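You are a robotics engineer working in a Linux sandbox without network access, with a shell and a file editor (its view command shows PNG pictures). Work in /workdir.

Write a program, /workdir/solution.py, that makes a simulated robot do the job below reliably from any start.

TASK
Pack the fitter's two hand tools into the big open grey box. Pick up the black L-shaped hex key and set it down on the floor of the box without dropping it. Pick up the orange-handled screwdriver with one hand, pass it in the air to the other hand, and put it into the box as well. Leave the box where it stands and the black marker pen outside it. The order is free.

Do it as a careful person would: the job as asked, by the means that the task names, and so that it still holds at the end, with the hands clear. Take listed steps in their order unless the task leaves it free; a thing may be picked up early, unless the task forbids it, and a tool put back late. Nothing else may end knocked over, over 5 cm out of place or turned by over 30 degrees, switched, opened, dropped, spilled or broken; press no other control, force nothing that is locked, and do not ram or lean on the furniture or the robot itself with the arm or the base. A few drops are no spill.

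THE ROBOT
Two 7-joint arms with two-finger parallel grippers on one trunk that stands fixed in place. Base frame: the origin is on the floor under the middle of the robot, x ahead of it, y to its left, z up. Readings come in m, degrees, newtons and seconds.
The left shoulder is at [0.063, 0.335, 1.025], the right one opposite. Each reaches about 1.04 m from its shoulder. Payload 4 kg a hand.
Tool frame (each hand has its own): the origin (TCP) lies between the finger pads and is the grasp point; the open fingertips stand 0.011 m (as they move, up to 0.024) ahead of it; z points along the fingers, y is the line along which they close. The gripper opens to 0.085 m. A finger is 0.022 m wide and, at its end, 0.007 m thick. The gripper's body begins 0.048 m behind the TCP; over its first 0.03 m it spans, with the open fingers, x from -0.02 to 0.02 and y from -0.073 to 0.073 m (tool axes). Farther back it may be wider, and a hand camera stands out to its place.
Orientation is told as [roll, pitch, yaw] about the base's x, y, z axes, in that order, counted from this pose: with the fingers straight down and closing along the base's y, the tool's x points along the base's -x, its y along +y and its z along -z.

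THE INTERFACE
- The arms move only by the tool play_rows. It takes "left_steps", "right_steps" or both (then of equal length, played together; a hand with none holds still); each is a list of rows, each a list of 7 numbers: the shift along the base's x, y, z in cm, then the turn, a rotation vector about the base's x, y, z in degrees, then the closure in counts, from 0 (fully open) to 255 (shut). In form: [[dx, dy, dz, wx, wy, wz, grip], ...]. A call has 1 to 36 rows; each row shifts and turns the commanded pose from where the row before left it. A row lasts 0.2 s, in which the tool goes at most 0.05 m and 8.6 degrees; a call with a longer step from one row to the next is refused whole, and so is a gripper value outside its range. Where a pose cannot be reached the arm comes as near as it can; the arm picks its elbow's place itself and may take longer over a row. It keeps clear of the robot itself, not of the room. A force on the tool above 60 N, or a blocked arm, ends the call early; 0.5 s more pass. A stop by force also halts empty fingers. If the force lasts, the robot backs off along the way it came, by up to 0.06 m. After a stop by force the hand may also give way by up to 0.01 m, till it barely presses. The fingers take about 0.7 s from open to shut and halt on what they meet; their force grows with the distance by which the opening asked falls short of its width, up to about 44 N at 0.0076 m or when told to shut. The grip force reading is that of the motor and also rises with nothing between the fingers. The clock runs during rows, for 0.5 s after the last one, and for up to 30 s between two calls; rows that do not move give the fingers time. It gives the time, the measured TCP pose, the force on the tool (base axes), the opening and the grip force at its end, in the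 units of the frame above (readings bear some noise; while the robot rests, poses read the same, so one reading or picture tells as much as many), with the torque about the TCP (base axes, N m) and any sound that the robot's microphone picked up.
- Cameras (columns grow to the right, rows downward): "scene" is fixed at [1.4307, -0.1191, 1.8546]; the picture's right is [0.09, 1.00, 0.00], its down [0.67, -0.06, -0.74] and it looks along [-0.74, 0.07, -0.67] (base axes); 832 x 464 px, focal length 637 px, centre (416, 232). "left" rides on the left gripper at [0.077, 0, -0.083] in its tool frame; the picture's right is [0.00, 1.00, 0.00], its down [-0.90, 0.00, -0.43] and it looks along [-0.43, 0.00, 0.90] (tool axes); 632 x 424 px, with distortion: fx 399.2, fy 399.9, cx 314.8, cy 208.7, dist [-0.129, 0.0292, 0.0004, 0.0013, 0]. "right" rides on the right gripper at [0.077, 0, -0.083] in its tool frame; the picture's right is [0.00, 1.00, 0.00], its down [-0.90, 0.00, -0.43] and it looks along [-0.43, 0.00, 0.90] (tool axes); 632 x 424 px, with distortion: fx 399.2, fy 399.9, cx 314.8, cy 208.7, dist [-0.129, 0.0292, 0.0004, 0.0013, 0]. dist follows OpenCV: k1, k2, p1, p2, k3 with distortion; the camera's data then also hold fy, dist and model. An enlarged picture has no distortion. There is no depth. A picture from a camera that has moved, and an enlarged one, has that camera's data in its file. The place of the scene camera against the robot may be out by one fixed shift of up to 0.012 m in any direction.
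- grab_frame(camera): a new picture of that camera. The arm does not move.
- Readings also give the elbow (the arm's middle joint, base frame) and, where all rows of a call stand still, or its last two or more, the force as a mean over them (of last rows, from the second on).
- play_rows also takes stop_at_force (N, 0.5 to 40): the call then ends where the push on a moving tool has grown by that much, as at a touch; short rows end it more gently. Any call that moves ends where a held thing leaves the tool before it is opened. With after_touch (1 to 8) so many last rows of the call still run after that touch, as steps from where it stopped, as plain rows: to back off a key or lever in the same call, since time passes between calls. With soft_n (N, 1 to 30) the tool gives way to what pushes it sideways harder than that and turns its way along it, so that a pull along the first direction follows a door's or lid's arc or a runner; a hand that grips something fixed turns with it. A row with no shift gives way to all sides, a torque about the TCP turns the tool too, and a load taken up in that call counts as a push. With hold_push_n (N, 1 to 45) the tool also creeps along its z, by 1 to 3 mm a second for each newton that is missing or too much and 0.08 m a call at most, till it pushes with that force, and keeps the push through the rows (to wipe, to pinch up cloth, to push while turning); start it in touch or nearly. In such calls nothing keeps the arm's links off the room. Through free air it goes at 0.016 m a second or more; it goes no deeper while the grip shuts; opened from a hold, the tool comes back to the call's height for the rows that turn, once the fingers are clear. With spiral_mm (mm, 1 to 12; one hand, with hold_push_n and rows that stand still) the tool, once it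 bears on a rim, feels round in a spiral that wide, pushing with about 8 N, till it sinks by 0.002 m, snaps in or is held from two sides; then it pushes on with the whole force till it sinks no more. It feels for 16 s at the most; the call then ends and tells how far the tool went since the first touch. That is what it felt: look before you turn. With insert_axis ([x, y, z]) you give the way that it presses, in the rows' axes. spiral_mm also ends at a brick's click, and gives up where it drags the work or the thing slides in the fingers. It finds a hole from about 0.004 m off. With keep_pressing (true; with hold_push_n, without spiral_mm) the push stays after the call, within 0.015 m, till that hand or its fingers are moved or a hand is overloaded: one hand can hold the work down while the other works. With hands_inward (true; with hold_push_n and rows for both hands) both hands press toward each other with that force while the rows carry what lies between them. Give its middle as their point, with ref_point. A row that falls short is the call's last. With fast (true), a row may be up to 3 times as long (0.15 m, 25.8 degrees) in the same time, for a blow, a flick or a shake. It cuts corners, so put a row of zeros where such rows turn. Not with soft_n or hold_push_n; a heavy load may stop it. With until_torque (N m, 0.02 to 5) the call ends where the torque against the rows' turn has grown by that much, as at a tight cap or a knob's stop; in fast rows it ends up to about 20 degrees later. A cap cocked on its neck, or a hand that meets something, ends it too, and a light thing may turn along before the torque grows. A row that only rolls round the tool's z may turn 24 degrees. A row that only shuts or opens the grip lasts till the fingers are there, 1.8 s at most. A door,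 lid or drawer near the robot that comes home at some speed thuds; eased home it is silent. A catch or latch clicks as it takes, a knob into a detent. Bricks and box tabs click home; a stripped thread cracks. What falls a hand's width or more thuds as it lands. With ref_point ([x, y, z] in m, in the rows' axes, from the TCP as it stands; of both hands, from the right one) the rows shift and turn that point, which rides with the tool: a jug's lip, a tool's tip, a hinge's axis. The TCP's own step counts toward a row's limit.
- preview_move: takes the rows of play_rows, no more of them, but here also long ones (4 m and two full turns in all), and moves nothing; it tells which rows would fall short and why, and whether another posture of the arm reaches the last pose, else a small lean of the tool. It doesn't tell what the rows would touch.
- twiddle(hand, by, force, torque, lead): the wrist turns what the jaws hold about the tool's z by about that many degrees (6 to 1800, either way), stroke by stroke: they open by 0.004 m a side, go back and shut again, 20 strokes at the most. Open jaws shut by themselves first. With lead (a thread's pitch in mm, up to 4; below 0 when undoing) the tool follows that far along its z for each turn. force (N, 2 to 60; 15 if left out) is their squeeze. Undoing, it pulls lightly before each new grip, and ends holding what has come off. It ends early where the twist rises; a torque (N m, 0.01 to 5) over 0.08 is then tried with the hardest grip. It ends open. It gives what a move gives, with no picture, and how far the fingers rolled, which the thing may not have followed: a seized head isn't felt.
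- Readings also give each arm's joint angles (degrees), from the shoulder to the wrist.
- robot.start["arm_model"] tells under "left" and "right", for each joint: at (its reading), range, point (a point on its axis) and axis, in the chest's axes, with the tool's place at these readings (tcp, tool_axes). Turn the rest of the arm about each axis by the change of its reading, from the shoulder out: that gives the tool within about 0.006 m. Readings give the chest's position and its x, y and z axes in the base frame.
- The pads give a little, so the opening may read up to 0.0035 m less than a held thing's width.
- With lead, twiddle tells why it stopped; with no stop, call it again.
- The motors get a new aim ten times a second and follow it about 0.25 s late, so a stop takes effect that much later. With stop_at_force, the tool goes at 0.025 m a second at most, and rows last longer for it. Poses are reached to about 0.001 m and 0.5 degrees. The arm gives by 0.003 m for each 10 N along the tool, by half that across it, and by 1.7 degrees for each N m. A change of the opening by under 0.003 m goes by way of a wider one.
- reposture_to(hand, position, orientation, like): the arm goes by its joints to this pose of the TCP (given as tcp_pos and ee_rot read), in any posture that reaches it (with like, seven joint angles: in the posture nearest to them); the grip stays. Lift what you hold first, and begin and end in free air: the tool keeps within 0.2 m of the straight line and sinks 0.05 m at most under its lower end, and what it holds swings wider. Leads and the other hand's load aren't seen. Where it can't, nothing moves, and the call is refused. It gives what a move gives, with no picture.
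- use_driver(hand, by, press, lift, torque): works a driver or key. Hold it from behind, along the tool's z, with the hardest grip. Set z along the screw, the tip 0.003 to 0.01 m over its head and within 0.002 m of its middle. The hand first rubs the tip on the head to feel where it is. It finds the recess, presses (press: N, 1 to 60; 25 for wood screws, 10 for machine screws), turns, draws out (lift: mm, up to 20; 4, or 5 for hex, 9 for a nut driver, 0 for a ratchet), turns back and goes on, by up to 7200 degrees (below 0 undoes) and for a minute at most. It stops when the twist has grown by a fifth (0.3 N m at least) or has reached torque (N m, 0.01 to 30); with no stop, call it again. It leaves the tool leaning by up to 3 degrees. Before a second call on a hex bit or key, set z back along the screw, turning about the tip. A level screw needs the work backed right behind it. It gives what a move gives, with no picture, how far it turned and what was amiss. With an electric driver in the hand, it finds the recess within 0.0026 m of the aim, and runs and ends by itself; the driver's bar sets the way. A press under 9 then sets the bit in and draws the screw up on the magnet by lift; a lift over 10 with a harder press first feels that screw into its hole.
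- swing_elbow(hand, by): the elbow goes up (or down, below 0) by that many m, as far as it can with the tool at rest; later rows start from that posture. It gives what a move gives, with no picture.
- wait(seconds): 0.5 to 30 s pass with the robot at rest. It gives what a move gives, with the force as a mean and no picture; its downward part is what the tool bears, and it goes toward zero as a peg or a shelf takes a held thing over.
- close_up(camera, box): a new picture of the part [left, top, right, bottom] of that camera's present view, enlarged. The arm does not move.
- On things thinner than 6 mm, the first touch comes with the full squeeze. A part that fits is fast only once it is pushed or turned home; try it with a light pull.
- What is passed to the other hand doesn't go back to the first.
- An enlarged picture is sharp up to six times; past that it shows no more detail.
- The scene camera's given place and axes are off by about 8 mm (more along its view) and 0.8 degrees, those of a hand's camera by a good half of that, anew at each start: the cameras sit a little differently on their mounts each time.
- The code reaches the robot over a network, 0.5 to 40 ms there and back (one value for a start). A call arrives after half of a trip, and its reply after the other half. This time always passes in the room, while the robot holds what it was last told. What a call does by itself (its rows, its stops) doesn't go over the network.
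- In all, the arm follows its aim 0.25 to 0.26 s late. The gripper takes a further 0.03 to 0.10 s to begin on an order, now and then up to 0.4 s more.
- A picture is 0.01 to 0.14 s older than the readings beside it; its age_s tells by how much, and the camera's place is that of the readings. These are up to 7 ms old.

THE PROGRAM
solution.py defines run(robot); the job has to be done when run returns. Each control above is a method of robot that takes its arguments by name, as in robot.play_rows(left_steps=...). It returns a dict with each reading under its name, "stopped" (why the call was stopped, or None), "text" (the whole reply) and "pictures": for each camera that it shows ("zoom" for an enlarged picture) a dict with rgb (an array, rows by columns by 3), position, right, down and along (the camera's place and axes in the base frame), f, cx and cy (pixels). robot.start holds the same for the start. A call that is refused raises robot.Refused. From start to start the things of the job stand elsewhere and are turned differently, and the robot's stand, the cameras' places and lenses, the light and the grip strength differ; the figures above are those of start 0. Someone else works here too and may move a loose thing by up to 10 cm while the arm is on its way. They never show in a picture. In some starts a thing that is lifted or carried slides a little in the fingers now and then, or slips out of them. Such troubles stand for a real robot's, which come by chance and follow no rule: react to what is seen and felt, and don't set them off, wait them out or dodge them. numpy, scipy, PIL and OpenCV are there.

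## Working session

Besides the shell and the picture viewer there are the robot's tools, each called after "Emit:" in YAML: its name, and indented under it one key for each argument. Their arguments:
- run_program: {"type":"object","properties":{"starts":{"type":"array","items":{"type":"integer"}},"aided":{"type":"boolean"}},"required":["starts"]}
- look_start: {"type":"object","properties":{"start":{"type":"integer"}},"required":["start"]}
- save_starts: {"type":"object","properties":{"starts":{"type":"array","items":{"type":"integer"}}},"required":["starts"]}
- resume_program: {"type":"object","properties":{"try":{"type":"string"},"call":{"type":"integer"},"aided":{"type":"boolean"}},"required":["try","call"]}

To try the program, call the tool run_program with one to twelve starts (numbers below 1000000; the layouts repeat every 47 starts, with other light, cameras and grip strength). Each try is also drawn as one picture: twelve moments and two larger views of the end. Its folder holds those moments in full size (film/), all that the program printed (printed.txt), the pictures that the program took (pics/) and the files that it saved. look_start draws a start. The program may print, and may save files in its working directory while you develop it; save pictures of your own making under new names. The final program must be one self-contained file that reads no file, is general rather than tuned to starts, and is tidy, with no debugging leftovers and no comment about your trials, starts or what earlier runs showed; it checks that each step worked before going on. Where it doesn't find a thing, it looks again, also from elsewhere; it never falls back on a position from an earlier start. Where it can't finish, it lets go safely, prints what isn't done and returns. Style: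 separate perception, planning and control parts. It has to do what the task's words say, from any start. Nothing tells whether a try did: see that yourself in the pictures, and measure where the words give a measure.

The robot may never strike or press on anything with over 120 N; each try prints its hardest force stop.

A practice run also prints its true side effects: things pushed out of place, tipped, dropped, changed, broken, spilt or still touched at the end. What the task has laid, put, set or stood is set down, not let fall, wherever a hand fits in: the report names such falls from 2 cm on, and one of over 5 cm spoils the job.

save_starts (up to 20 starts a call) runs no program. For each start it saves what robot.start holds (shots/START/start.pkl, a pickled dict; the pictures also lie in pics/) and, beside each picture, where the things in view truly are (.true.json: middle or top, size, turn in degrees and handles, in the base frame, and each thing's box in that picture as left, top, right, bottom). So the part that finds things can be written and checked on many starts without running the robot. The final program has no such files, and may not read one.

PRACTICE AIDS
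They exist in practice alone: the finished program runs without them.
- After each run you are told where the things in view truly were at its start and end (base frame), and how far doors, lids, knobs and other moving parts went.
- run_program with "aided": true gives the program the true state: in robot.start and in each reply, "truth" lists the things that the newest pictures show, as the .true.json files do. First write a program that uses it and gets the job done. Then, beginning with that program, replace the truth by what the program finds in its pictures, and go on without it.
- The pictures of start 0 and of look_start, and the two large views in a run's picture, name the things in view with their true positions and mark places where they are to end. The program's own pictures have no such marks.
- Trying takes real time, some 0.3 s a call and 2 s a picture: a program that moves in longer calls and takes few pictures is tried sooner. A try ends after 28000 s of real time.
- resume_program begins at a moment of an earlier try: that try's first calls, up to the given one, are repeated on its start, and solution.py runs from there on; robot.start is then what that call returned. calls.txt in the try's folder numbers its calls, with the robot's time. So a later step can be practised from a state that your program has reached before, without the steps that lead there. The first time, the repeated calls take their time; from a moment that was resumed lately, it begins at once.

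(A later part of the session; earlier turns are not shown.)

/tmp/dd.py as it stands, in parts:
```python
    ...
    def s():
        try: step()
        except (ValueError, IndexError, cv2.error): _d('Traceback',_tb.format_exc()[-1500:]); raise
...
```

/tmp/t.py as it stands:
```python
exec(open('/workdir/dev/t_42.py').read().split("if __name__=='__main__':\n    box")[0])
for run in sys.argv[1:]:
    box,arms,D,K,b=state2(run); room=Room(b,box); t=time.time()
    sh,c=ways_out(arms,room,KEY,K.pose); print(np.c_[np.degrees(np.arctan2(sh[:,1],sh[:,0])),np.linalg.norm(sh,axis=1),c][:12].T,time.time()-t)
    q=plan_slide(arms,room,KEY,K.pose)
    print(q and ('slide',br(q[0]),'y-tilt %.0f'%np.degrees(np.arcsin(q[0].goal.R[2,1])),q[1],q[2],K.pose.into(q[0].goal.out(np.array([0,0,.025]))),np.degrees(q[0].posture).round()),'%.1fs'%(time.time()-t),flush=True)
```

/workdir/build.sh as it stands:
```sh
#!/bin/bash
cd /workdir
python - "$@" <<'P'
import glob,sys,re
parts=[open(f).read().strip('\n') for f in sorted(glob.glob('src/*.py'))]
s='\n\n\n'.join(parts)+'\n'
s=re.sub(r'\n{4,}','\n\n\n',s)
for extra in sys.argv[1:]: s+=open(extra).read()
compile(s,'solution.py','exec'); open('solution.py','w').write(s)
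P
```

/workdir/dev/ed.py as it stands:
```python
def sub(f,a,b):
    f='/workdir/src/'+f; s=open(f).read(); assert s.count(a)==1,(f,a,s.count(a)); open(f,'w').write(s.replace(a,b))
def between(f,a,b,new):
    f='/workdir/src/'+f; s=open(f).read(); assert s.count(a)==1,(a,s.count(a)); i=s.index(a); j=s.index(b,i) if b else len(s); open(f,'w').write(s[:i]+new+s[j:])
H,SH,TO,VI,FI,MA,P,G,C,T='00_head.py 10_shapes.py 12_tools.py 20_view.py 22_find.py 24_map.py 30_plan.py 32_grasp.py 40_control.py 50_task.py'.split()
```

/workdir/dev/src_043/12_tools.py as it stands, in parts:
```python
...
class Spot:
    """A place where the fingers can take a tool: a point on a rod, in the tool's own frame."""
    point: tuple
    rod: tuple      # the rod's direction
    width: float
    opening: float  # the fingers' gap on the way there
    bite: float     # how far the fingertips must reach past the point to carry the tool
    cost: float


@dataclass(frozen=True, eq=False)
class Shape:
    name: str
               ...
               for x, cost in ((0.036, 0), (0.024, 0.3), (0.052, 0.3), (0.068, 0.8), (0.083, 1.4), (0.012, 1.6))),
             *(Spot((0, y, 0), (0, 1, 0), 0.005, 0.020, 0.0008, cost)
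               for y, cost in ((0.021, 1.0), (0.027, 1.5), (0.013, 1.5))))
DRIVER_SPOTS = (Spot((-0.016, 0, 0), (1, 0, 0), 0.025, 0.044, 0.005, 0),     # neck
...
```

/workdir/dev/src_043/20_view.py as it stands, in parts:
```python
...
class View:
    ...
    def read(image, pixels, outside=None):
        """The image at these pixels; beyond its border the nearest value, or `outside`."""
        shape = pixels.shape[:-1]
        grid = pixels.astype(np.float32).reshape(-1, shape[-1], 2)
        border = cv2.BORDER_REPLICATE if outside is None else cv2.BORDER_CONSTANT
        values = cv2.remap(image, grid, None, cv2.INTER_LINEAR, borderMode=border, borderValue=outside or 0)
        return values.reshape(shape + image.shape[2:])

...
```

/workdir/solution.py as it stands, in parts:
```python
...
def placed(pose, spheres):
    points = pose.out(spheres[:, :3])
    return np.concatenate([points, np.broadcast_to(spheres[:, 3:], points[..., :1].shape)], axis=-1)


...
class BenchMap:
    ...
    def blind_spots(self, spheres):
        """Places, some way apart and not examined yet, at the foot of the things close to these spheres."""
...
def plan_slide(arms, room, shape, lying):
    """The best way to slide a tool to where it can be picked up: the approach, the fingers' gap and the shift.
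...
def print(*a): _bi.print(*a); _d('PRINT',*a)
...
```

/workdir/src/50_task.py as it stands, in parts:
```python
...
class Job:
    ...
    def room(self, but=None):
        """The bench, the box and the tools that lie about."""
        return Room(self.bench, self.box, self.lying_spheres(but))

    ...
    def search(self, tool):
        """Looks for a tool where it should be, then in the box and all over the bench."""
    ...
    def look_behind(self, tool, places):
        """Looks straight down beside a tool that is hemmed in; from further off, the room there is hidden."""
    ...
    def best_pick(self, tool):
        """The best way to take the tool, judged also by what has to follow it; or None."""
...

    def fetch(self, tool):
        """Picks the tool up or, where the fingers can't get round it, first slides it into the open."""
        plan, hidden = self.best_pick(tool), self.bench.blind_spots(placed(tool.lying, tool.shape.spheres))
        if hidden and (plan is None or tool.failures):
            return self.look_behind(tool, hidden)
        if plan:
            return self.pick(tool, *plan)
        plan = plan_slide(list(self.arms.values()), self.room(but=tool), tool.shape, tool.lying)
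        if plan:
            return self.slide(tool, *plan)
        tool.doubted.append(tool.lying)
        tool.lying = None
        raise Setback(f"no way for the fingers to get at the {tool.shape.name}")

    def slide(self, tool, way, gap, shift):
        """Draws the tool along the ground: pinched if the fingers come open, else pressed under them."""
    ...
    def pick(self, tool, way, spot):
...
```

```bash
cd /workdir; cp /tmp/clean_043.py solution.py; sed -n 1,32p runs/045_start1038/calls.txt | tr '\n' ';'; echo; ls runs/045_start1038/pics/*.png | xargs -n1 basename | tr '\n' ' '; echo; grep -E '^ +#' runs/047_start1038/dbg.txt | sed -n 1,22p | cut -c1-150; echo; sed -n 38,62p runs/046_start1046/calls.txt | tr '\n' ';';  ls runs/046_start1046/pics/*.png | xargs -n1 basename | tr '\n' ' '; echo; for f in runs/045_start1038/pics/0[0-3]*_right.json; do python -c "
import json,sys; d=json.load(open('$f')); print('$f'[-14:],[round(v,3) for v in d['position']])"; done
```

```text
1 0.1 s grab_frame;2 6.5 s play_rows;3 7.9 s swing_elbow;4 14.4 s play_rows;5 14.4 s grab_frame;6 18.7 s play_rows;7 18.8 s grab_frame;8 22.9 s play_rows;9 27.0 s play_rows;10 28.5 s swing_elbow;11 29.6 s play_rows;12 30.5 s play_rows;13 31.6 s play_rows;14 32.5 s play_rows;15 33.6 s play_rows;16 34.5 s play_rows;17 35.5 s play_rows;18 36.5 s play_rows;19 37.5 s play_rows;20 38.5 s play_rows;21 40.8 s play_rows;22 41.9 s play_rows;23 43.6 s play_rows;24 45.4 s swing_elbow;25 45.4 s grab_frame;26 48.8 s play_rows;27 48.8 s grab_frame;28 52.3 s play_rows;29 53.5 s swing_elbow;30 53.5 s grab_frame;31 56.5 s play_rows;32 56.5 s grab_frame;
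000_left.png 000_right.png 000_scene.png 001_scene.png 007_left.png 009_left.png 031_right.png 034_right.png 037_right.png 040_right.png 043_right.png 050_right.png 057_scene.png 066_right.png 070_right.png 076_right.png 085_right.png 086_left.png 100_scene.png 108_left.png 109_scene.png 111_left.png 
   #1 grab_frame {'camera': 'scene'}
   #2 t5.8 play r n16 f p[ 0.4199 -0.5003  1.1208] gap 0.0849 F[-0.5, -0.1, 0.4] q[ 19  17  62  81 -15  91 132] 
   #3 t7.3 swin r n0 f p[ 0.4199 -0.5     1.121 ] gap 0.0849 F[0.9, 0.2, 0.6] q[  8  13  44  81  -9  90 126] 
   #4 t13.8 play l n29 f p[0.6053 0.0826 1.2616] gap 0.0852 F[0.3, -0.4, -0.1] q[ 41  30  29  34  -6  96 -20] 
   #5 grab_frame {'camera': 'left'}
   #6 t18.1 play l n9 f p[0.4863 0.1004 1.1115] gap 0.0852 F[-0.8, -0.6, -0.8] q[ 60   8  27  92  12  60 -38] 
   #7 grab_frame {'camera': 'left'}
   #8 t22.5 play l n16 f p[0.4206 0.4999 1.1205] gap 0.0852 F[0.3, 0.5, 0.0] q[  9  14  46  81 -10  90  36] 
   #9 t26.9 play r n17 f p[ 0.4461 -0.0994  1.111 ] gap 0.0849 F[-0.1, -0.6, -0.2] q[ 91   5  54  97  13  61 -42] 
   #10 grab_frame {'camera': 'right'}
   #11 t30.5 play r n12 f p[ 0.4455 -0.4006  1.1116] gap 0.0849 F[0.4, 0.5, -0.9] q[ 64 -20  58 107  22  59 -11] 
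   #12 t32.5 swin r n0 f p[ 0.4458 -0.4007  1.1118] gap 0.0849 F[-0.3, 0.3, 0.1] q[ 30 -10  39 107   2  56   8] 
   #13 grab_frame {'camera': 'right'}
   #14 t35.9 play r n11 f p[ 0.6869 -0.3996  1.1123] gap 0.0849 F[0.4, -0.2, -0.1] q[ 11  28  34  67 -24  66  22] 
   #15 grab_frame {'camera': 'right'}
   #16 t39.5 play r n12 f p[ 0.6862 -0.1208  1.1118] gap 0.0849 F[0.4, -0.7, -0.1] q[ 41  34  37  58 -15  68 -11] 
   #17 grab_frame {'camera': 'right'}
   #18 t42.5 play r n9 f p[ 0.5453 -0.2501  1.1114] gap 0.0849 F[-0.8, -0.2, 1.3] q[46  8 40 93 -2 56 -8] 
   #19 grab_frame {'camera': 'right'}
   #20 t56.0 play r n17 f p[ 0.6451 -0.4117  0.9247] gap 0.0849 F[0.7, -0.5, -0.6] q[ -1  44  15  64 -11  73 101] 
   #21 grab_frame {'camera': 'right'}
   #22 t58.0 play r n1 f p[ 0.645  -0.4117  0.9251] gap 0.0203 F[0.4, -0.2, 0.4] q[ -1  44  15  64 -11  73 101] 

38 99.2 s play_rows;39 99.2 s grab_frame;40 105.9 s play_rows;41 105.9 s grab_frame;42 108.5 s play_rows;43 109.6 s play_rows;44 113.5 s play_rows;45 115.2 s play_rows;46 116.3 s play_rows;47 116.4 s grab_frame;48 124.3 s play_rows;49 124.3 s grab_frame;50 126.8 s play_rows;51 128.0 s play_rows;52 132.2 s play_rows;53 134.8 s play_rows;54 134.8 s grab_frame;55 136.8 s play_rows;56 138.3 s play_rows;57 140.8 s play_rows;58 146.5 s play_rows;59 149.2 s play_rows;60 156.0 s play_rows;61 156.0 s grab_frame;62 156.1 s grab_frame;000_left.png 000_right.png 000_scene.png 001_scene.png 006_left.png 008_left.png 012_right.png 015_right.png 017_right.png 021_right.png 023_right.png 027_right.png 034_right.png 041_scene.png 050_right.png 053_right.png 060_right.png 063_right.png 069_right.png 078_right.png 079_left.png 092_scene.png 100_left.png 101_scene.png 103_left.png 
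000_right.json [0.216, -0.236, 1.335]
031_right.json [0.48, -0.399, 1.221]
034_right.json [0.719, -0.399, 1.219]
037_right.json [0.72, -0.119, 1.222]
```

```bash
cd /workdir; python -c "
import cv2,numpy as np
d='runs/046_start1046/pics/'
im=np.hstack([cv2.imread(d+n+'_right.png') for n in ('053','060')]); cv2.imwrite('/tmp/p.png',cv2.resize(im,None,fx=.8,fy=.8,interpolation=cv2.INTER_AREA))"
```

```text
(no output)
```

View /tmp/p.png

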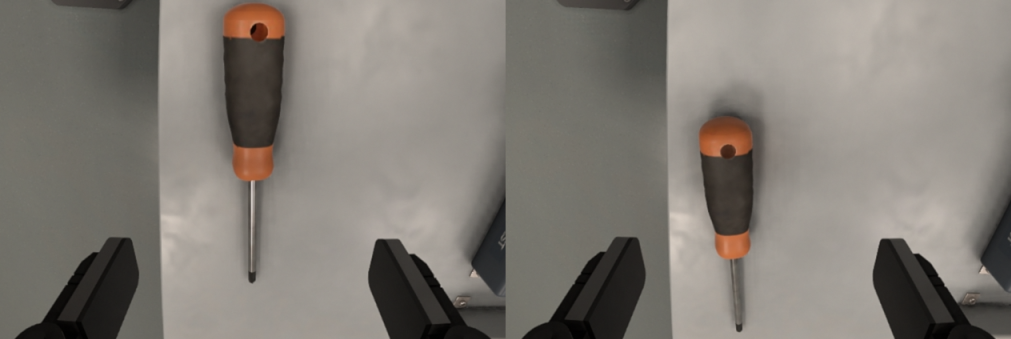

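```bash
cd /workdir; ./build.sh; cmp solution.py /tmp/clean_043.py && echo same; sed -n 1,18p solution.py; grep -n -i -E 'open\(|pickle|truth|start [0-9]|layout|trial|debug|earlier run|TODO|imwrite|print\(' solution.py
```

```text
same
"""Packs the hex key and the screwdriver into the grey box with a two-armed robot.

Parts: shapes and small geometry helpers, perception, planning, control, and the job itself.
Lengths are in metres and angles in radians unless a name or comment says otherwise.
"""
from dataclasses import dataclass, field, replace
from functools import lru_cache, partial
from itertools import product
from typing import Callable

import cv2
import numpy as np
from scipy import ndimage, optimize
from scipy.spatial import cKDTree
from scipy.spatial.transform import Rotation


# =====================================================================================
391:    trials = np.arange(-0.012, 0.0121, 0.0008)
392:    shifts = np.transpose(combinations(trials, trials, np.arange(-0.02, 0.0201, 0.002)))
399:    mount = np.r_[shifts[np.argmax([contrast(some) for some in np.split(shifts, len(trials))])], 0, 0, 0]
1769:                print(f"A look was left out: {setback}.")
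2091:            print(f"The {name} is packed." if self.packed(tool) else f"Not done: the {name} isn't packed.")
2103:    print(f"Setback: {setback}.")
```

Emit:
run_program:
  starts: [1057,1059,1060,1063,1064,1065,1067,1068]

```text
start 1057: the program ran to its end; ended at 206 s after 79 calls; force stops 0; side effects: none; picture: runs/048_start1057/film.png
truly, at the start (base frame, m): hex key middle [0.468, 0.047, 0.802], turned -147.0 degrees; grey tote middle [0.778, 0.167, 0.89], turned -175.0 degrees; cross screwdriver middle [0.47, -0.179, 0.815], turned -113.0 degrees
truly, at the end (base frame, m): hex key middle [0.749, 0.194, 0.806], turned -11.0 degrees; grey tote middle [0.778, 0.167, 0.89], turned -175.0 degrees; cross screwdriver middle [0.795, 0.107, 0.817], turned -11.0 degrees
truly, parts that move: red tester probe slides from 0 (shut) to 13 (open) mm: 0 at the start, 0 to 0 on the way, 0 at the end; amber charger hood turns from 0 (shut) to 80 (open) degrees: -0 at the start, -0 to -0 on the way, -0 at the end; red charger probe slides from 0 (shut) to 13 (open) mm: 0 at the start, 0 to 0 on the way, 0 at the end; tester contact pin slides from 0 (shut) to 4 (open) mm: -0 at the start, -0 to -0 on the way, -0 at the end; orange charge button slides from 0 (shut) to 3 (open) mm: -0 at the start, -0 to -0 on the way, -0 at the end; black charge dial turns from 0 (shut) to 90 (open) degrees: 0 at the start, 0 to 0 on the way, 0 at the end; green test button slides from 0 (shut) to 3 (open) mm: -0 at the start, -0 to -0 on the way, -0 at the end; charger contact pin slides from 0 (shut) to 4 (open) mm: -0 at the start, -0 to -0 on the way, -0 at the end
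The hex key is packed.
The screwdriver is packed.

start 1059: the program ran to its end; ended at 199 s after 77 calls; force stops 0; side effects: none; picture: runs/048_start1059/film.png
truly, at the start (base frame, m): hex key middle [0.696, -0.402, 0.802], turned 153.0 degrees; grey tote middle [0.811, 0.154, 0.89], turned -163.0 degrees; cross screwdriver middle [0.639, -0.245, 0.815], turned -109.0 degrees
truly, at the end (base frame, m): hex key middle [0.786, 0.111, 0.806], turned -135.0 degrees; grey tote middle [0.811, 0.154, 0.89], turned -163.0 degrees; cross screwdriver middle [0.807, 0.202, 0.816], turned 27.0 degrees
truly, parts that move: amber charger hood turns from 0 (shut) to 80 (open) degrees: -0 at the start, -0 to -0 on the way, -0 at the end; orange charge button slides from 0 (shut) to 3 (open) mm: -0 at the start, -0 to -0 on the way, -0 at the end; red charger probe slides from 0 (shut) to 13 (open) mm: 0 at the start, 0 to 0 on the way, 0 at the end; black charge dial turns from 0 (shut) to 90 (open) degrees: 0 at the start, 0 to 0 on the way, 0 at the end; tester contact pin slides from 0 (shut) to 4 (open) mm: -0 at the start, -0 to -0 on the way, -0 at the end; red tester probe slides from 0 (shut) to 13 (open) mm: 0 at the start, 0 to 0 on the way, 0 at the end; green test button slides from 0 (shut) to 3 (open) mm: -0 at the start, -0 to -0 on the way, -0 at the end; charger contact pin slides from 0 (shut) to 4 (open) mm: -0 at the start, -0 to -0 on the way, -0 at the end
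The hex key is packed.
The screwdriver is packed.

start 1060: the program ran to its end; ended at 219 s after 89 calls; force stops 0; side effects: none; picture: runs/048_start1060/film.png
truly, at the start (base frame, m): hex key middle [0.583, -0.055, 0.802], turned 76.0 degrees; grey tote middle [0.755, 0.18, 0.89], turned 173.0 degrees; cross screwdriver middle [0.643, -0.248, 0.815], turned 130.0 degrees
truly, at the end (base frame, m): hex key middle [0.737, 0.169, 0.806], turned 165.0 degrees; grey tote middle [0.755, 0.18, 0.89], turned 173.0 degrees; cross screwdriver middle [0.636, 0.187, 0.816], turned -124.0 degrees
truly, parts that move: amber charger hood turns from 0 (shut) to 80 (open) degrees: -0 at the start, -0 to -0 on the way, -0 at the end; orange charge button slides from 0 (shut) to 3 (open) mm: -0 at the start, -0 to -0 on the way, -0 at the end; red charger probe slides from 0 (shut) to 13 (open) mm: 0 at the start, 0 to 0 on the way, 0 at the end; black charge dial turns from 0 (shut) to 90 (open) degrees: 0 at the start, 0 to 0 on the way, 0 at the end; tester contact pin slides from 0 (shut) to 4 (open) mm: -0 at the start, -0 to -0 on the way, -0 at the end; red tester probe slides from 0 (shut) to 13 (open) mm: 0 at the start, 0 to 0 on the way, 0 at the end; green test button slides from 0 (shut) to 3 (open) mm: -0 at the start, -0 to -0 on the way, -0 at the end; charger contact pin slides from 0 (shut) to 4 (open) mm: -0 at the start, -0 to -0 on the way, -0 at the end
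Setback: the left hand met something on its way to the hex key.
The hex key is packed.
The screwdriver is packed.

start 1063: the program ran to its end; ended at 247 s after 94 calls; force stops 0; side effects: none; picture: runs/048_start1063/film.png
truly, at the start (base frame, m): hex key middle [0.676, -0.162, 0.802], turned -37.0 degrees; grey tote middle [0.75, 0.187, 0.89], turned 0.0 degrees; cross screwdriver middle [0.626, -0.366, 0.815], turned -67.0 degrees
truly, at the end (base frame, m): hex key middle [0.717, 0.2, 0.806], turned 0.0 degrees; grey tote middle [0.75, 0.187, 0.89], turned 0.0 degrees; cross screwdriver middle [0.763, 0.147, 0.817], turned 19.0 degrees
truly, parts that move: red tester probe slides from 0 (shut) to 13 (open) mm: 0 at the start, 0 to 0 on the way, 0 at the end; amber charger hood turns from 0 (shut) to 80 (open) degrees: -0 at the start, -0 to -0 on the way, -0 at the end; red charger probe slides from 0 (shut) to 13 (open) mm: 0 at the start, 0 to 0 on the way, 0 at the end; orange charge button slides from 0 (shut) to 3 (open) mm: -0 at the start, -0 to -0 on the way, -0 at the end; black charge dial turns from 0 (shut) to 90 (open) degrees: 0 at the start, 0 to 0 on the way, 0 at the end; tester contact pin slides from 0 (shut) to 4 (open) mm: -0 at the start, -0 to -0 on the way, -0 at the end; charger contact pin slides from 0 (shut) to 4 (open) mm: -0 at the start, -0 to -0 on the way, -0 at the end; green test button slides from 0 (shut) to 3 (open) mm: -0 at the start, -0 to -0 on the way, -0 at the end
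Setback: the hex key isn't between the fingers.
The hex key is packed.
The screwdriver is packed.

start 1064: the program ran to its end; ended at 195 s after 77 calls; force stops 0; side effects: none; picture: runs/048_start1064/film.png
truly, at the start (base frame, m): hex key middle [0.521, -0.262, 0.802], turned 48.0 degrees; grey tote middle [0.745, 0.118, 0.89], turned 5.0 degrees; cross screwdriver middle [0.436, -0.22, 0.815], turned -90.0 degrees; amber charger hood middle [0.718, -0.227, 0.873], turned to -0.0 degrees (shut 0.0, open 80.0); red charger probe middle [0.718, -0.279, 0.856], slid to 0.0 (shut 0.0, open 0.013)
truly, at the end (base frame, m): hex key middle [0.659, 0.086, 0.806], turned 47.0 degrees; grey tote middle [0.745, 0.118, 0.89], turned 5.0 degrees; cross screwdriver middle [0.768, 0.113, 0.817], turned -57.0 degrees; red tester probe middle [0.722, -0.57, 0.856], slid to 0.0 (shut 0.0, open 0.013); orange charge button middle [0.72, -0.348, 0.845], slid to -0.0 (shut 0.0, open 0.003)
truly, parts that move: amber charger hood turns from 0 (shut) to 80 (open) degrees: -0 at the start, -0 to -0 on the way, -0 at the end; red charger probe slides from 0 (shut) to 13 (open) mm: 0 at the start, 0 to 0 on the way, 0 at the end; orange charge button slides from 0 (shut) to 3 (open) mm: -0 at the start, -0 to -0 on the way, -0 at the end; red tester probe slides from 0 (shut) to 13 (open) mm: 0 at the start, 0 to 0 on the way, 0 at the end; black charge dial turns from 0 (shut) to 90 (open) degrees: 0 at the start, 0 to 0 on the way, 0 at the end; tester contact pin slides from 0 (shut) to 4 (open) mm: -0 at the start, -0 to -0 on the way, -0 at the end; green test button slides from 0 (shut) to 3 (open) mm: -0 at the start, -0 to -0 on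 the way, -0 at the end; charger contact pin slides from 0 (shut) to 4 (open) mm: -0 at the start, -0 to -0 on the way, -0 at the end
The hex key is packed.
The screwdriver is packed.

start 1065: the program ran to its end; ended at 207 s after 78 calls; force stops 0; side effects: none; picture: runs/048_start1065/film.png
truly, at the start (base frame, m): hex key middle [0.669, -0.081, 0.802], turned -49.0 degrees; grey tote middle [0.75, 0.165, 0.89], turned 0.0 degrees; cross screwdriver middle [0.654, -0.269, 0.815], turned -86.0 degrees
truly, at the end (base frame, m): hex key middle [0.715, 0.177, 0.806], turned -1.0 degrees; grey tote middle [0.75, 0.165, 0.89], turned 0.0 degrees; cross screwdriver middle [0.756, 0.132, 0.815], turned 18.0 degrees; red tester probe middle [0.772, -0.57, 0.856], slid to 0.0 (shut 0.0, open 0.013)
truly, parts that move: red tester probe slides from 0 (shut) to 13 (open) mm: 0 at the start, 0 to 0 on the way, 0 at the end; amber charger hood turns from 0 (shut) to 80 (open) degrees: -0 at the start, -0 to -0 on the way, -0 at the end; red charger probe slides from 0 (shut) to 13 (open) mm: 0 at the start, 0 to 0 on the way, 0 at the end; orange charge button slides from 0 (shut) to 3 (open) mm: -0 at the start, -0 to -0 on the way, -0 at the end; black charge dial turns from 0 (shut) to 90 (open) degrees: 0 at the start, 0 to 0 on the way, 0 at the end; tester contact pin slides from 0 (shut) to 4 (open) mm: -0 at the start, -0 to -0 on the way, -0 at the end; charger contact pin slides from 0 (shut) to 4 (open) mm: -0 at the start, -0 to -0 on the way, -0 at the end; green test button slides from 0 (shut) to 3 (open) mm: -0 at the start, -0 to -0 on the way, -0 at the end
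The hex key is packed.
The screwdriver is packed.

start 1067: the program ran to its end; ended at 193 s after 79 calls; force stops 0; side effects: none; picture: runs/048_start1067/film.png
truly, at the start (base frame, m): hex key middle [0.642, -0.218, 0.802], turned -97.0 degrees; grey tote middle [0.755, 0.121, 0.89], turned -28.0 degrees; cross screwdriver middle [0.594, -0.382, 0.815], turned 63.0 degrees
truly, at the end (base frame, m): hex key middle [0.703, 0.152, 0.806], turned 15.0 degrees; grey tote middle [0.755, 0.121, 0.89], turned -28.0 degrees; cross screwdriver middle [0.805, 0.09, 0.816], turned 12.0 degrees
truly, parts that move: orange charge button slides from 0 (shut) to 3 (open) mm: -0 at the start, -0 to -0 on the way, -0 at the end; red charger probe slides from 0 (shut) to 13 (open) mm: 0 at the start, 0 to 0 on the way, 0 at the end; amber charger hood turns from 0 (shut) to 80 (open) degrees: -0 at the start, -0 to -0 on the way, -0 at the end; red tester probe slides from 0 (shut) to 13 (open) mm: 0 at the start, 0 to 0 on the way, 0 at the end; black charge dial turns from 0 (shut) to 90 (open) degrees: 0 at the start, 0 to 0 on the way, 0 at the end; green test button slides from 0 (shut) to 3 (open) mm: -0 at the start, -0 to -0 on the way, -0 at the end; tester contact pin slides from 0 (shut) to 4 (open) mm: -0 at the start, -0 to -0 on the way, -0 at the end; charger contact pin slides from 0 (shut) to 4 (open) mm: -0 at the start, -0 to -0 on the way, -0 at the end
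The hex key is packed.
The screwdriver is packed.

start 1068: the program ran to its end; ended at 205 s after 76 calls; force stops 0; side effects: none; picture: runs/048_start1068/film.png
truly, at the start (base frame, m): hex key middle [0.75, -0.089, 0.802], turned -129.0 degrees; grey tote middle [0.848, 0.178, 0.89], turned 176.0 degrees; cross screwdriver middle [0.539, -0.092, 0.815], turned -105.0 degrees
truly, at the end (base frame, m): hex key middle [0.836, 0.185, 0.806], turned -105.0 degrees; grey tote middle [0.848, 0.178, 0.89], turned 176.0 degrees; cross screwdriver middle [0.78, 0.168, 0.817], turned -86.0 degrees; red tester probe middle [0.772, -0.57, 0.856], slid to 0.0 (shut 0.0, open 0.013)
truly, parts that move: red tester probe slides from 0 (shut) to 13 (open) mm: 0 at the start, 0 to 0 on the way, 0 at the end; amber charger hood turns from 0 (shut) to 80 (open) degrees: -0 at the start, -0 to -0 on the way, -0 at the end; red charger probe slides from 0 (shut) to 13 (open) mm: 0 at the start, 0 to 0 on the way, 0 at the end; orange charge button slides from 0 (shut) to 3 (open) mm: -0 at the start, -0 to -0 on the way, -0 at the end; black charge dial turns from 0 (shut) to 90 (open) degrees: 0 at the start, 0 to 0 on the way, 0 at the end; green test button slides from 0 (shut) to 3 (open) mm: -0 at the start, -0 to -0 on the way, -0 at the end; tester contact pin slides from 0 (shut) to 4 (open) mm: -0 at the start, -0 to -0 on the way, -0 at the end; charger contact pin slides from 0 (shut) to 4 (open) mm: -0 at the start, -0 to -0 on the way, -0 at the end
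The hex key is packed.
The screwdriver is packed.
```

```bash
cd /workdir; sed -n 17,42p runs/048_start1060/calls.txt | tr '\n' ';'; echo; for f in runs/048_start1060/pics/0[1-5]*_left.json; do python -c "
import json,sys; d=json.load(open('$f')); print('$f'[-14:],[round(v,3) for v in d['position']],[round(v,2) for v in d['along']])"; done
```

```text
17 40.5 s play_rows;18 40.5 s grab_frame;19 43.6 s play_rows;20 43.6 s grab_frame;21 60.0 s play_rows;22 65.9 s play_rows;23 65.9 s grab_frame;24 68.1 s play_rows;25 69.2 s play_rows;26 73.4 s play_rows;27 75.2 s play_rows;28 77.1 s play_rows;29 78.6 s play_rows;30 78.6 s grab_frame;31 82.1 s play_rows;32 82.1 s grab_frame;33 84.5 s play_rows;34 85.6 s play_rows;35 89.7 s play_rows;36 92.6 s play_rows;37 94.1 s play_rows;38 94.1 s grab_frame;39 95.5 s play_rows;40 96.8 s play_rows;41 99.0 s play_rows;42 104.1 s play_rows;
/031_left.json [0.584, -0.126, 1.009] [0.11, 0.42, -0.9]
/040_left.json [0.581, -0.127, 1.008] [0.11, 0.42, -0.9]
/042_left.json [0.61, -0.145, 1.021] [0.05, 0.23, -0.97]
/050_left.json [0.605, -0.163, 0.924] [0.05, 0.22, -0.97]
```

Emit:
run_program:
  starts: [1069,1070,1072,1074,1077,1078,1080]

```text
start 1069: the program ran to its end; ended at 195 s after 77 calls; force stops 0; side effects: none; picture: runs/049_start1069/film.png
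truly, at the start (base frame, m): hex key middle [0.629, -0.432, 0.802], turned 172.0 degrees; grey tote middle [0.665, 0.135, 0.89], turned 94.0 degrees; cross screwdriver middle [0.499, -0.211, 0.815], turned -102.0 degrees
truly, at the end (base frame, m): hex key middle [0.666, 0.081, 0.806], turned -135.0 degrees; grey tote middle [0.665, 0.135, 0.89], turned 94.0 degrees; cross screwdriver middle [0.669, 0.207, 0.817], turned 49.0 degrees; red tester probe middle [0.772, -0.52, 0.856], slid to 0.0 (shut 0.0, open 0.013); tester contact pin middle [0.772, -0.412, 0.854], slid to -0.0 (shut 0.0, open 0.004)
truly, parts that move: red tester probe slides from 0 (shut) to 13 (open) mm: 0 at the start, 0 to 0 on the way, 0 at the end; amber charger hood turns from 0 (shut) to 80 (open) degrees: -0 at the start, -0 to -0 on the way, -0 at the end; red charger probe slides from 0 (shut) to 13 (open) mm: 0 at the start, 0 to 0 on the way, 0 at the end; orange charge button slides from 0 (shut) to 3 (open) mm: -0 at the start, -0 to -0 on the way, -0 at the end; black charge dial turns from 0 (shut) to 90 (open) degrees: 0 at the start, 0 to 0 on the way, 0 at the end; green test button slides from 0 (shut) to 3 (open) mm: -0 at the start, -0 to -0 on the way, -0 at the end; tester contact pin slides from 0 (shut) to 4 (open) mm: -0 at the start, -0 to -0 on the way, -0 at the end; charger contact pin slides from 0 (shut) to 4 (open) mm: -0 at the start, -0 to -0 on the way, -0 at the end
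The hex key is packed.
The screwdriver is packed.

start 1070: the program ran to its end; ended at 197 s after 81 calls; force stops 0; side effects: none; picture: runs/049_start1070/film.png
truly, at the start (base frame, m): hex key middle [0.595, -0.096, 0.802], turned 111.0 degrees; grey tote middle [0.82, 0.205, 0.89], turned -166.0 degrees; cross screwdriver middle [0.554, -0.261, 0.815], turned -2.0 degrees
truly, at the end (base frame, m): hex key middle [0.775, 0.203, 0.806], turned 179.0 degrees; grey tote middle [0.82, 0.205, 0.89], turned -166.0 degrees; cross screwdriver middle [0.845, 0.152, 0.816], turned 13.0 degrees
truly, parts that move: amber charger hood turns from 0 (shut) to 80 (open) degrees: -0 at the start, -0 to -0 on the way, -0 at the end; red charger probe slides from 0 (shut) to 13 (open) mm: 0 at the start, 0 to 0 on the way, 0 at the end; orange charge button slides from 0 (shut) to 3 (open) mm: -0 at the start, -0 to -0 on the way, -0 at the end; black charge dial turns from 0 (shut) to 90 (open) degrees: 0 at the start, 0 to 0 on the way, 0 at the end; tester contact pin slides from 0 (shut) to 4 (open) mm: -0 at the start, -0 to -0 on the way, -0 at the end; red tester probe slides from 0 (shut) to 13 (open) mm: 0 at the start, 0 to 0 on the way, 0 at the end; green test button slides from 0 (shut) to 3 (open) mm: -0 at the start, -0 to -0 on the way, -0 at the end; charger contact pin slides from 0 (shut) to 4 (open) mm: -0 at the start, -0 to -0 on the way, -0 at the end
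The hex key is packed.
The screwdriver is packed.

start 1072: the program ran to its end; ended at 254 s after 100 calls; force stops 0; side effects: none; picture: runs/049_start1072/film.png
truly, at the start (base frame, m): hex key middle [0.725, -0.036, 0.802], turned 85.0 degrees; grey tote middle [0.699, 0.24, 0.89], turned 179.0 degrees; cross screwdriver middle [0.609, -0.127, 0.815], turned -104.0 degrees
truly, at the end (base frame, m): hex key middle [0.694, 0.253, 0.806], turned 147.0 degrees; grey tote middle [0.699, 0.24, 0.89], turned 179.0 degrees; cross screwdriver middle [0.603, 0.248, 0.817], turned 125.0 degrees
truly, parts that move: red tester probe slides from 0 (shut) to 13 (open) mm: 0 at the start, 0 to 0 on the way, 0 at the end; amber charger hood turns from 0 (shut) to 80 (open) degrees: -0 at the start, -0 to -0 on the way, -0 at the end; red charger probe slides from 0 (shut) to 13 (open) mm: 0 at the start, 0 to 0 on the way, 0 at the end; orange charge button slides from 0 (shut) to 3 (open) mm: -0 at the start, -0 to -0 on the way, -0 at the end; black charge dial turns from 0 (shut) to 90 (open) degrees: 0 at the start, 0 to 0 on the way, 0 at the end; tester contact pin slides from 0 (shut) to 4 (open) mm: -0 at the start, -0 to -0 on the way, -0 at the end; green test button slides from 0 (shut) to 3 (open) mm: -0 at the start, -0 to -0 on the way, -0 at the end; charger contact pin slides from 0 (shut) to 4 (open) mm: -0 at the start, -0 to -0 on the way, -0 at the end
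Setback: the hex key slipped out of the left hand.
The hex key is packed.
The screwdriver is packed.

start 1074: the program ran to its end; ended at 197 s after 81 calls; force stops 0; side effects: none; picture: runs/049_start1074/film.png
truly, at the start (base frame, m): hex key middle [0.727, -0.189, 0.802], turned -11.0 degrees; grey tote middle [0.767, 0.107, 0.89], turned 34.0 degrees; cross screwdriver middle [0.601, -0.339, 0.815], turned 150.0 degrees
truly, at the end (base frame, m): hex key middle [0.712, 0.095, 0.806], turned -16.0 degrees; grey tote middle [0.767, 0.107, 0.89], turned 34.0 degrees; cross screwdriver middle [0.806, 0.131, 0.816], turned -18.0 degrees
truly, parts that move: amber charger hood turns from 0 (shut) to 80 (open) degrees: -0 at the start, -0 to -0 on the way, -0 at the end; orange charge button slides from 0 (shut) to 3 (open) mm: -0 at the start, -0 to -0 on the way, -0 at the end; red charger probe slides from 0 (shut) to 13 (open) mm: 0 at the start, 0 to 0 on the way, 0 at the end; black charge dial turns from 0 (shut) to 90 (open) degrees: 0 at the start, 0 to 0 on the way, 0 at the end; tester contact pin slides from 0 (shut) to 4 (open) mm: -0 at the start, -0 to -0 on the way, -0 at the end; red tester probe slides from 0 (shut) to 13 (open) mm: 0 at the start, 0 to 0 on the way, 0 at the end; green test button slides from 0 (shut) to 3 (open) mm: -0 at the start, -0 to -0 on the way, -0 at the end; charger contact pin slides from 0 (shut) to 4 (open) mm: -0 at the start, -0 to -0 on the way, -0 at the end
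The hex key is packed.
The screwdriver is packed.

start 1077: the program ran to its end; ended at 208 s after 82 calls; force stops 0; side effects: none; picture: runs/049_start1077/film.png
truly, at the start (base frame, m): hex key middle [0.629, -0.066, 0.802], turned -70.0 degrees; grey tote middle [0.7, 0.181, 0.89], turned 0.0 degrees; cross screwdriver middle [0.501, -0.083, 0.815], turned 63.0 degrees
truly, at the end (base frame, m): hex key middle [0.683, 0.183, 0.806], turned 30.0 degrees; grey tote middle [0.7, 0.181, 0.89], turned 0.0 degrees; cross screwdriver middle [0.595, 0.175, 0.816], turned -124.0 degrees; red tester probe middle [0.722, -0.52, 0.856], slid to 0.0 (shut 0.0, open 0.013); tester contact pin middle [0.722, -0.412, 0.854], slid to -0.0 (shut 0.0, open 0.004)
truly, parts that move: red tester probe slides from 0 (shut) to 13 (open) mm: 0 at the start, 0 to 0 on the way, 0 at the end; amber charger hood turns from 0 (shut) to 80 (open) degrees: -0 at the start, -0 to -0 on the way, -0 at the end; red charger probe slides from 0 (shut) to 13 (open) mm: 0 at the start, 0 to 0 on the way, 0 at the end; orange charge button slides from 0 (shut) to 3 (open) mm: -0 at the start, -0 to -0 on the way, -0 at the end; tester contact pin slides from 0 (shut) to 4 (open) mm: -0 at the start, -0 to -0 on the way, -0 at the end; black charge dial turns from 0 (shut) to 90 (open) degrees: 0 at the start, 0 to 0 on the way, 0 at the end; green test button slides from 0 (shut) to 3 (open) mm: -0 at the start, -0 to -0 on the way, -0 at the end; charger contact pin slides from 0 (shut) to 4 (open) mm: -0 at the start, -0 to -0 on the way, -0 at the end
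The hex key is packed.
The screwdriver is packed.

start 1078: the program ran to its end; ended at 217 s after 90 calls; force stops 0; side effects: none; picture: runs/049_start1078/film.png
truly, at the start (base frame, m): hex key middle [0.57, -0.207, 0.802], turned 18.0 degrees; grey tote middle [0.706, 0.155, 0.89], turned -149.0 degrees; cross screwdriver middle [0.672, -0.406, 0.815], turned 104.0 degrees
truly, at the end (base frame, m): hex key middle [0.656, 0.14, 0.806], turned -1.0 degrees; grey tote middle [0.706, 0.155, 0.89], turned -149.0 degrees; cross screwdriver middle [0.743, 0.166, 0.816], turned -32.0 degrees; red tester probe middle [0.772, -0.52, 0.856], slid to 0.0 (shut 0.0, open 0.013)
truly, parts that move: red tester probe slides from 0 (shut) to 13 (open) mm: 0 at the start, 0 to 0 on the way, 0 at the end; amber charger hood turns from 0 (shut) to 80 (open) degrees: -0 at the start, -0 to -0 on the way, -0 at the end; red charger probe slides from 0 (shut) to 13 (open) mm: 0 at the start, 0 to 0 on the way, 0 at the end; orange charge button slides from 0 (shut) to 3 (open) mm: -0 at the start, -0 to -0 on the way, -0 at the end; black charge dial turns from 0 (shut) to 90 (open) degrees: 0 at the start, 0 to 0 on the way, 0 at the end; green test button slides from 0 (shut) to 3 (open) mm: -0 at the start, -0 to -0 on the way, -0 at the end; tester contact pin slides from 0 (shut) to 4 (open) mm: -0 at the start, -0 to -0 on the way, -0 at the end; charger contact pin slides from 0 (shut) to 4 (open) mm: -0 at the start, -0 to -0 on the way, -0 at the end
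Setback: the right hand met something on its way to the screwdriver.
The hex key is packed.
The screwdriver is packed.

start 1080: the program ran to its end; ended at 208 s after 87 calls; force stops 0; side effects: none; picture: runs/049_start1080/film.png
truly, at the start (base frame, m): hex key middle [0.705, -0.333, 0.802], turned -71.0 degrees; grey tote middle [0.71, 0.176, 0.89], turned -134.0 degrees; cross screwdriver middle [0.528, -0.229, 0.815], turned -118.0 degrees
truly, at the end (base frame, m): hex key middle [0.805, 0.217, 0.806], turned 14.0 degrees; grey tote middle [0.71, 0.176, 0.89], turned -134.0 degrees; cross screwdriver middle [0.718, 0.217, 0.817], turned 49.0 degrees; red tester probe middle [0.772, -0.52, 0.856], slid to 0.0 (shut 0.0, open 0.013)
truly, parts that move: red tester probe slides from 0 (shut) to 13 (open) mm: 0 at the start, 0 to 0 on the way, 0 at the end; amber charger hood turns from 0 (shut) to 80 (open) degrees: -0 at the start, -0 to -0 on the way, -0 at the end; red charger probe slides from 0 (shut) to 13 (open) mm: 0 at the start, 0 to 0 on the way, 0 at the end; orange charge button slides from 0 (shut) to 3 (open) mm: -0 at the start, -0 to -0 on the way, -0 at the end; black charge dial turns from 0 (shut) to 90 (open) degrees: 0 at the start, 0 to 0 on the way, 0 at the end; green test button slides from 0 (shut) to 3 (open) mm: -0 at the start, -0 to -0 on the way, -0 at the end; tester contact pin slides from 0 (shut) to 4 (open) mm: -0 at the start, -0 to -0 on the way, -0 at the end; charger contact pin slides from 0 (shut) to 4 (open) mm: -0 at the start, -0 to -0 on the way, -0 at the end
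The hex key is packed.
The screwdriver is packed.
```

```bash
cd /workdir; sed -n 17,50p runs/049_start1072/calls.txt | tr '\n' ';' | sed 's/play_rows/p/g'; echo; for f in runs/049_start1072/pics/0[2-7]*.json runs/049_start1078/pics/0[5-7]*.json; do python -c "
import json,sys; d=json.load(open('$f')); print('$f'[14:18],'$f'[-14:],[round(v,3) for v in d['position']])"; done; sed -n 38,56p runs/049_start1078/calls.txt | tr '\n' ';' | sed 's/play_rows/p/g'; cat runs/04[3-9]_start10*/printed.txt | grep -v 'is packed' | sort | uniq -c
```

```text
17 39.5 s grab_frame;18 42.5 s p;19 42.5 s grab_frame;20 59.2 s p;21 60.5 s p;22 65.9 s p;23 65.9 s grab_frame;24 67.4 s p;25 71.7 s p;26 74.3 s p;27 75.8 s p;28 75.8 s grab_frame;29 77.2 s p;30 78.7 s p;31 80.0 s p;32 81.3 s p;33 87.3 s p;34 92.8 s p;35 94.0 s swing_elbow;36 94.0 s grab_frame;37 98.9 s p;38 98.9 s grab_frame;39 101.0 s p;40 101.0 s grab_frame;41 108.0 s p;42 115.5 s p;43 115.5 s grab_frame;44 117.1 s p;45 121.3 s p;46 124.1 s p;47 125.6 s p;48 125.6 s grab_frame;49 127.2 s p;50 128.6 s p;
1072 020_right.json [0.72, -0.401, 1.22]
1072 022_right.json [0.719, -0.121, 1.22]
1072 025_right.json [0.579, -0.251, 1.221]
1072 /031_left.json [0.754, 0.005, 1.021]
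1072 /037_left.json [0.773, 0.007, 0.924]
1072 048_right.json [0.736, -0.026, 1.22]
1072 051_right.json [0.71, -0.089, 1.12]
1072 053_right.json [0.761, -0.093, 1.121]
1072 /058_left.json [0.592, 0.029, 0.991]
1072 /064_left.json [0.614, 0.026, 0.892]
1072 070_scene.json [1.283, 0.296, 1.488]
1072 /079_left.json [0.611, 0.183, 1.103]
1078 052_right.json [0.694, 0.085, 1.132]
1078 057_right.json [0.642, -0.421, 1.024]
1078 065_right.json [0.642, -0.419, 1.024]
1078 069_right.json [0.593, -0.31, 1.005]
1078 075_right.json [0.593, -0.311, 0.905]
38 97.9 s p;39 97.9 s grab_frame;40 101.1 s p;41 104.8 s p;42 106.9 s swing_elbow;43 106.9 s grab_frame;44 109.4 s p;45 110.5 s p;46 114.6 s p;47 116.5 s p;48 117.6 s p;49 117.6 s grab_frame;50 125.4 s p;51 126.9 s swing_elbow;52 126.9 s grab_frame;53 129.3 s p;54 130.4 s p;55 134.6 s p;56 137.3 s p;      1 A look was left out: the right arm didn't get where it was sent.
      3 Setback: the hex key isn't between the fingers.
      2 Setback: the hex key slipped out of the left hand.
      1 Setback: the left hand met something on its way to the hex key.
      1 Setback: the left hand missed the hex key.
      2 Setback: the right hand met something on its way to the screwdriver.
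      3 Setback: the screwdriver isn't between the fingers.
```

```bash
cd /workdir; python -c "
import cv2,numpy as np
def r(d,n): return cv2.resize(cv2.imread('runs/%s/pics/%s.png'%(d,n)),(316,212),interpolation=cv2.INTER_AREA)
im=np.vstack([np.hstack([r('048_start1060','031_left'),r('048_start1060','040_left'),r('049_start1078','057_right'),r('049_start1078','065_right')]),
np.hstack([r('049_start1072',n) for n in ('031_left','037_left','048_right','058_left')])]); cv2.imwrite('/tmp/p.png',im)"
```

```text
(no output)
```

View /tmp/p.png

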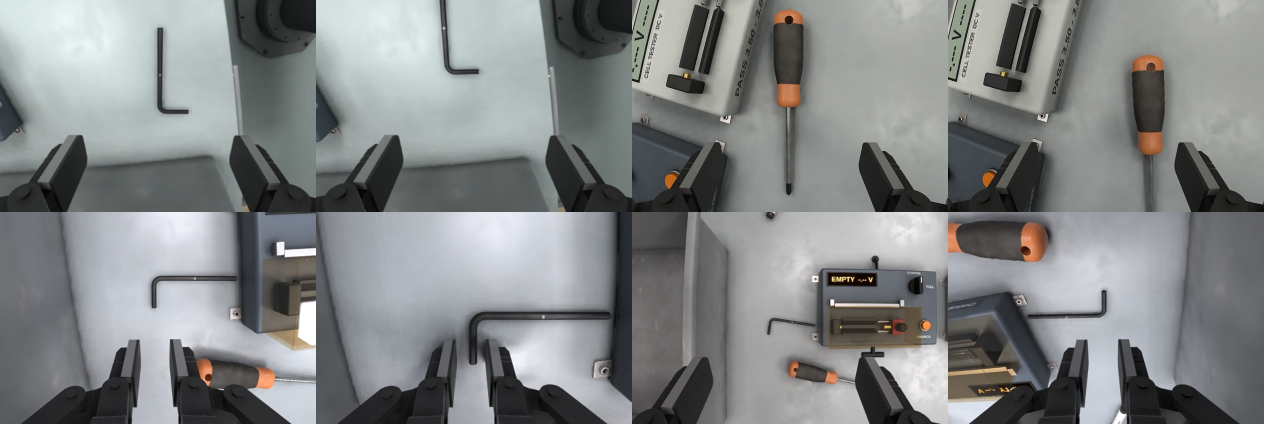

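```bash
cd /workdir; cat > /tmp/s.py <<'EOF'
import glob,re,collections
C=collections.defaultdict(lambda:[0,[]])
for f in sorted(glob.glob('runs/0[2-4]*/dbg.txt')):
    if int(f[5:8])<27: continue
    spot=None;tool=None;n=0;last=''
    for l in open(f):
        if l.startswith(' > best_pick'): tool=l.split('best_pick')[1].strip()
        m=re.search(r'< best_pick A\((\w+) c\S+ .*lean (\d+).*\) (\([^()]*\))',l)
        if m: spot=(tool,m.group(3)); lean=m.group(2)
        if 'STILL' in l: pend=spot; n=0
        if re.match(r'\s+#\d+ t',l):
            n+=1; last=l
            if n==2 and spot and 'pend' in dir() and pend and float(re.search(r'gap (\S+)',l).group(1))<.04 and float(re.search(r'p\[\s*\S+\s+\S+\s+([\d.]+)',l).group(1))<.86: C[pend][0]+=1; held=pend; pend=None
        if 'slipped out' in l: C[spot][1].append('%s z%s lean%s'%(f.split('/')[1][:12].replace('start',''),re.search(r'p\[\s*\S+\s+\S+\s+([\d.]+)',last).group(1)[:5],lean))
for k in sorted(C): print(k,C[k])
EOF
python /tmp/s.py
```

```text
('hex key', '(0, 0.013, 0)') [1, []]
('hex key', '(0, 0.021, 0)') [9, ['027_9 z1.045 lean12']]
('hex key', '(0, 0.027, 0)') [4, ['033_162 z0.832 lean12', '042_89 z0.831 lean12']]
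('hex key', '(0.036, 0, 0)') [57, ['027_1 z0.830 lean12', '027_13 z1.08 lean12', '027_20 z1.081 lean0', '027_22 z0.844 lean24', '027_3 z1.081 lean24', '027_5 z1.076 lean24', '027_6 z0.869 lean24', '028_98 z0.873 lean0']]
('hex key', '(0.052, 0, 0)') [6, []]
('hex key', '(0.068, 0, 0)') [4, []]
('screwdriver', '(-0.016, 0, 0)') [69, ['027_1 z1.065 lean0', '027_13 z1.066 lean0', '027_22 z0.954 lean0', '027_3 z0.960 lean12', '027_5 z0.943 lean0', '027_6 z1.047 lean0', '027_9 z1.059 lean0']]
('screwdriver', '(-0.069, 0, 0)') [8, ['027_20 z1.078 lean0']]
```

```bash
cd /workdir; sed -n 1,12p dev/drop.py | cut -c1-160; grep -n "0.027" src/12_tools.py; cat > /tmp/e.py <<'EOF'
exec(open('/workdir/dev/ed.py').read())
sub(TO,'''             *(Spot((0, y, 0), (0, 1, 0), 0.005, 0.020, 0.0008, cost)
               for y, cost in ((0.021, 1.0), (0.027, 1.5), (0.013, 1.5))))''','''             *(Spot((0, y, 0), (0, 1, 0), 0.005, 0.020, 0.0008, cost) for y, cost in ((0.021, 1.0), (0.013, 1.5))))''')
EOF
python /tmp/e.py; python dev/t_mc.py key | head -2; python /tmp/t.py 041_start42 041_start89 | grep slide; grep -n -A8 "^KEY_RADIUS\|^KEY_SPHERES" src/10_shapes.py | head -20
```

```text
# development only: lets each tool fall once, somewhere on its way
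_play=Controls.play; _DROP={}; _JOB=[]
_ji=Job.__init__
def _init(self,robot):
    _ji(self,robot); _JOB.append(self)
    rng=np.random.default_rng(int(abs(robot.start['left_tcp_pos'][0]*1e4+robot.start['right_tcp_pos'][1]*1e4))+int(robot.start['pictures']['scene']['rgb'][::50,
    _DROP[KEY]=rng.uniform(0,.75); _DROP[DRIVER]=rng.uniform(0,1.0); _d('DROP AT',list(_DROP.values()))
Job.__init__=_init
def _p(self,hand,poses,**o):
    tool=_JOB[0].held_by(hand) if _JOB else None
    if tool and tool.shape in _DROP:
38:               for y, cost in ((0.021, 1.0), (0.027, 1.5), (0.013, 1.5))))
Counter({'P': 184, 'sP': 13, 'X': 12, 'sX': 1}) max time 10
[(1, 7), (1, 15), (2, 6), (2, 9), (2, 10), (2, 11), (2, 12), (2, 13), (4, 9), (5, 1), (9, 4), (9, 7), (11, 10)]
('slide', 'right c11.2 lean 29', 'y-tilt -29', 0, array([-0.047,  0.017,  0.   ]), array([ 0.01 ,  0.029, -0.005]), array([  26.,   59.,    0.,   42.,   23.,   61., -144.])) 4.4s
('slide', 'right c11.1 lean 29', 'y-tilt -29', 0, array([-0.047,  0.017,  0.   ]), array([ 0.01 ,  0.029, -0.005]), array([  26.,   59.,    0.,   41.,   23.,   61., -144.])) 4.9s
176:KEY_SPHERES = np.r_[spheres_along((0, 0, 0), (KEY_LONG - KEY_RADIUS, 0, 0), KEY_RADIUS),
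177-                    spheres_along((0, 0, 0), (0, KEY_SHORT - KEY_RADIUS, 0), KEY_RADIUS)]
178-DRIVER_SPHERES = np.array([(x, 0, 0, min(np.interp(x, *DRIVER_PROFILE.T), 0.103 + x, max(0.002 - x, 0.003)))
179-                           for x in np.arange(-0.092, 0.1, 0.005)])
```

```bash
cd /workdir; cp dev/src_043/12_tools.py src/12_tools.py; cat > /tmp/e.py <<'EOF'
exec(open('/workdir/dev/ed.py').read())
sub(TO,'''             *(Spot((0, y, 0), (0, 1, 0), 0.005, 0.020, 0.0008, cost)
               for y, cost in ((0.021, 1.0), (0.027, 1.5), (0.013, 1.5))))''','''             *(Spot((0, y, 0), (0, 1, 0), 0.005, 0.020, 0.0008, cost) for y, cost in ((0.021, 1.0), (0.013, 1.5))),
             Spot((0, 0.027, 0), (0, 1, 0), 0.005, 0.020, 0.0008, 5.0, firm=False))''')
sub(TO,'''    cost: float


@dataclass(frozen=True, eq=False)''','''    cost: float
    firm: bool = True  # not so at a rod's very end, where only a corner of the fingers bears


@dataclass(frozen=True, eq=False)''')
between(T,"    def fetch(self, tool):","        tool.doubted.append(tool.lying)\n        tool.lying = None",'''    def fetch(self, tool):
        """Picks the tool up or, where the fingers can't get a firm hold of it, first slides it into the open."""
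        picking, hidden = self.best_pick(tool), self.bench.blind_spots(placed(tool.lying, tool.shape.spheres))
        firm = picking and picking[1].firm
        if hidden and (not firm or tool.failures):
            return self.look_behind(tool, hidden)
        sliding = not firm and plan_slide(list(self.arms.values()), self.room(but=tool), tool.shape, tool.lying)
        if sliding:
            return self.slide(tool, *sliding)
        if picking:
            return self.pick(tool, *picking)
''')
EOF
python /tmp/e.py; sed -n '/def fetch/,/def slide/p' src/50_task.py; ./build.sh; awk 'length>120' solution.py | wc -l; ./build.sh dev/debug.py
```

```text
    def fetch(self, tool):
        """Picks the tool up or, where the fingers can't get a firm hold of it, first slides it into the open."""
        picking, hidden = self.best_pick(tool), self.bench.blind_spots(placed(tool.lying, tool.shape.spheres))
        firm = picking and picking[1].firm
        if hidden and (not firm or tool.failures):
            return self.look_behind(tool, hidden)
        sliding = not firm and plan_slide(list(self.arms.values()), self.room(but=tool), tool.shape, tool.lying)
        if sliding:
            return self.slide(tool, *sliding)
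        if picking:
            return self.pick(tool, *picking)
        tool.doubted.append(tool.lying)
        tool.lying = None
        raise Setback(f"no way for the fingers to get at the {tool.shape.name}")

    def slide(self, tool, way, gap, shift):
0
```

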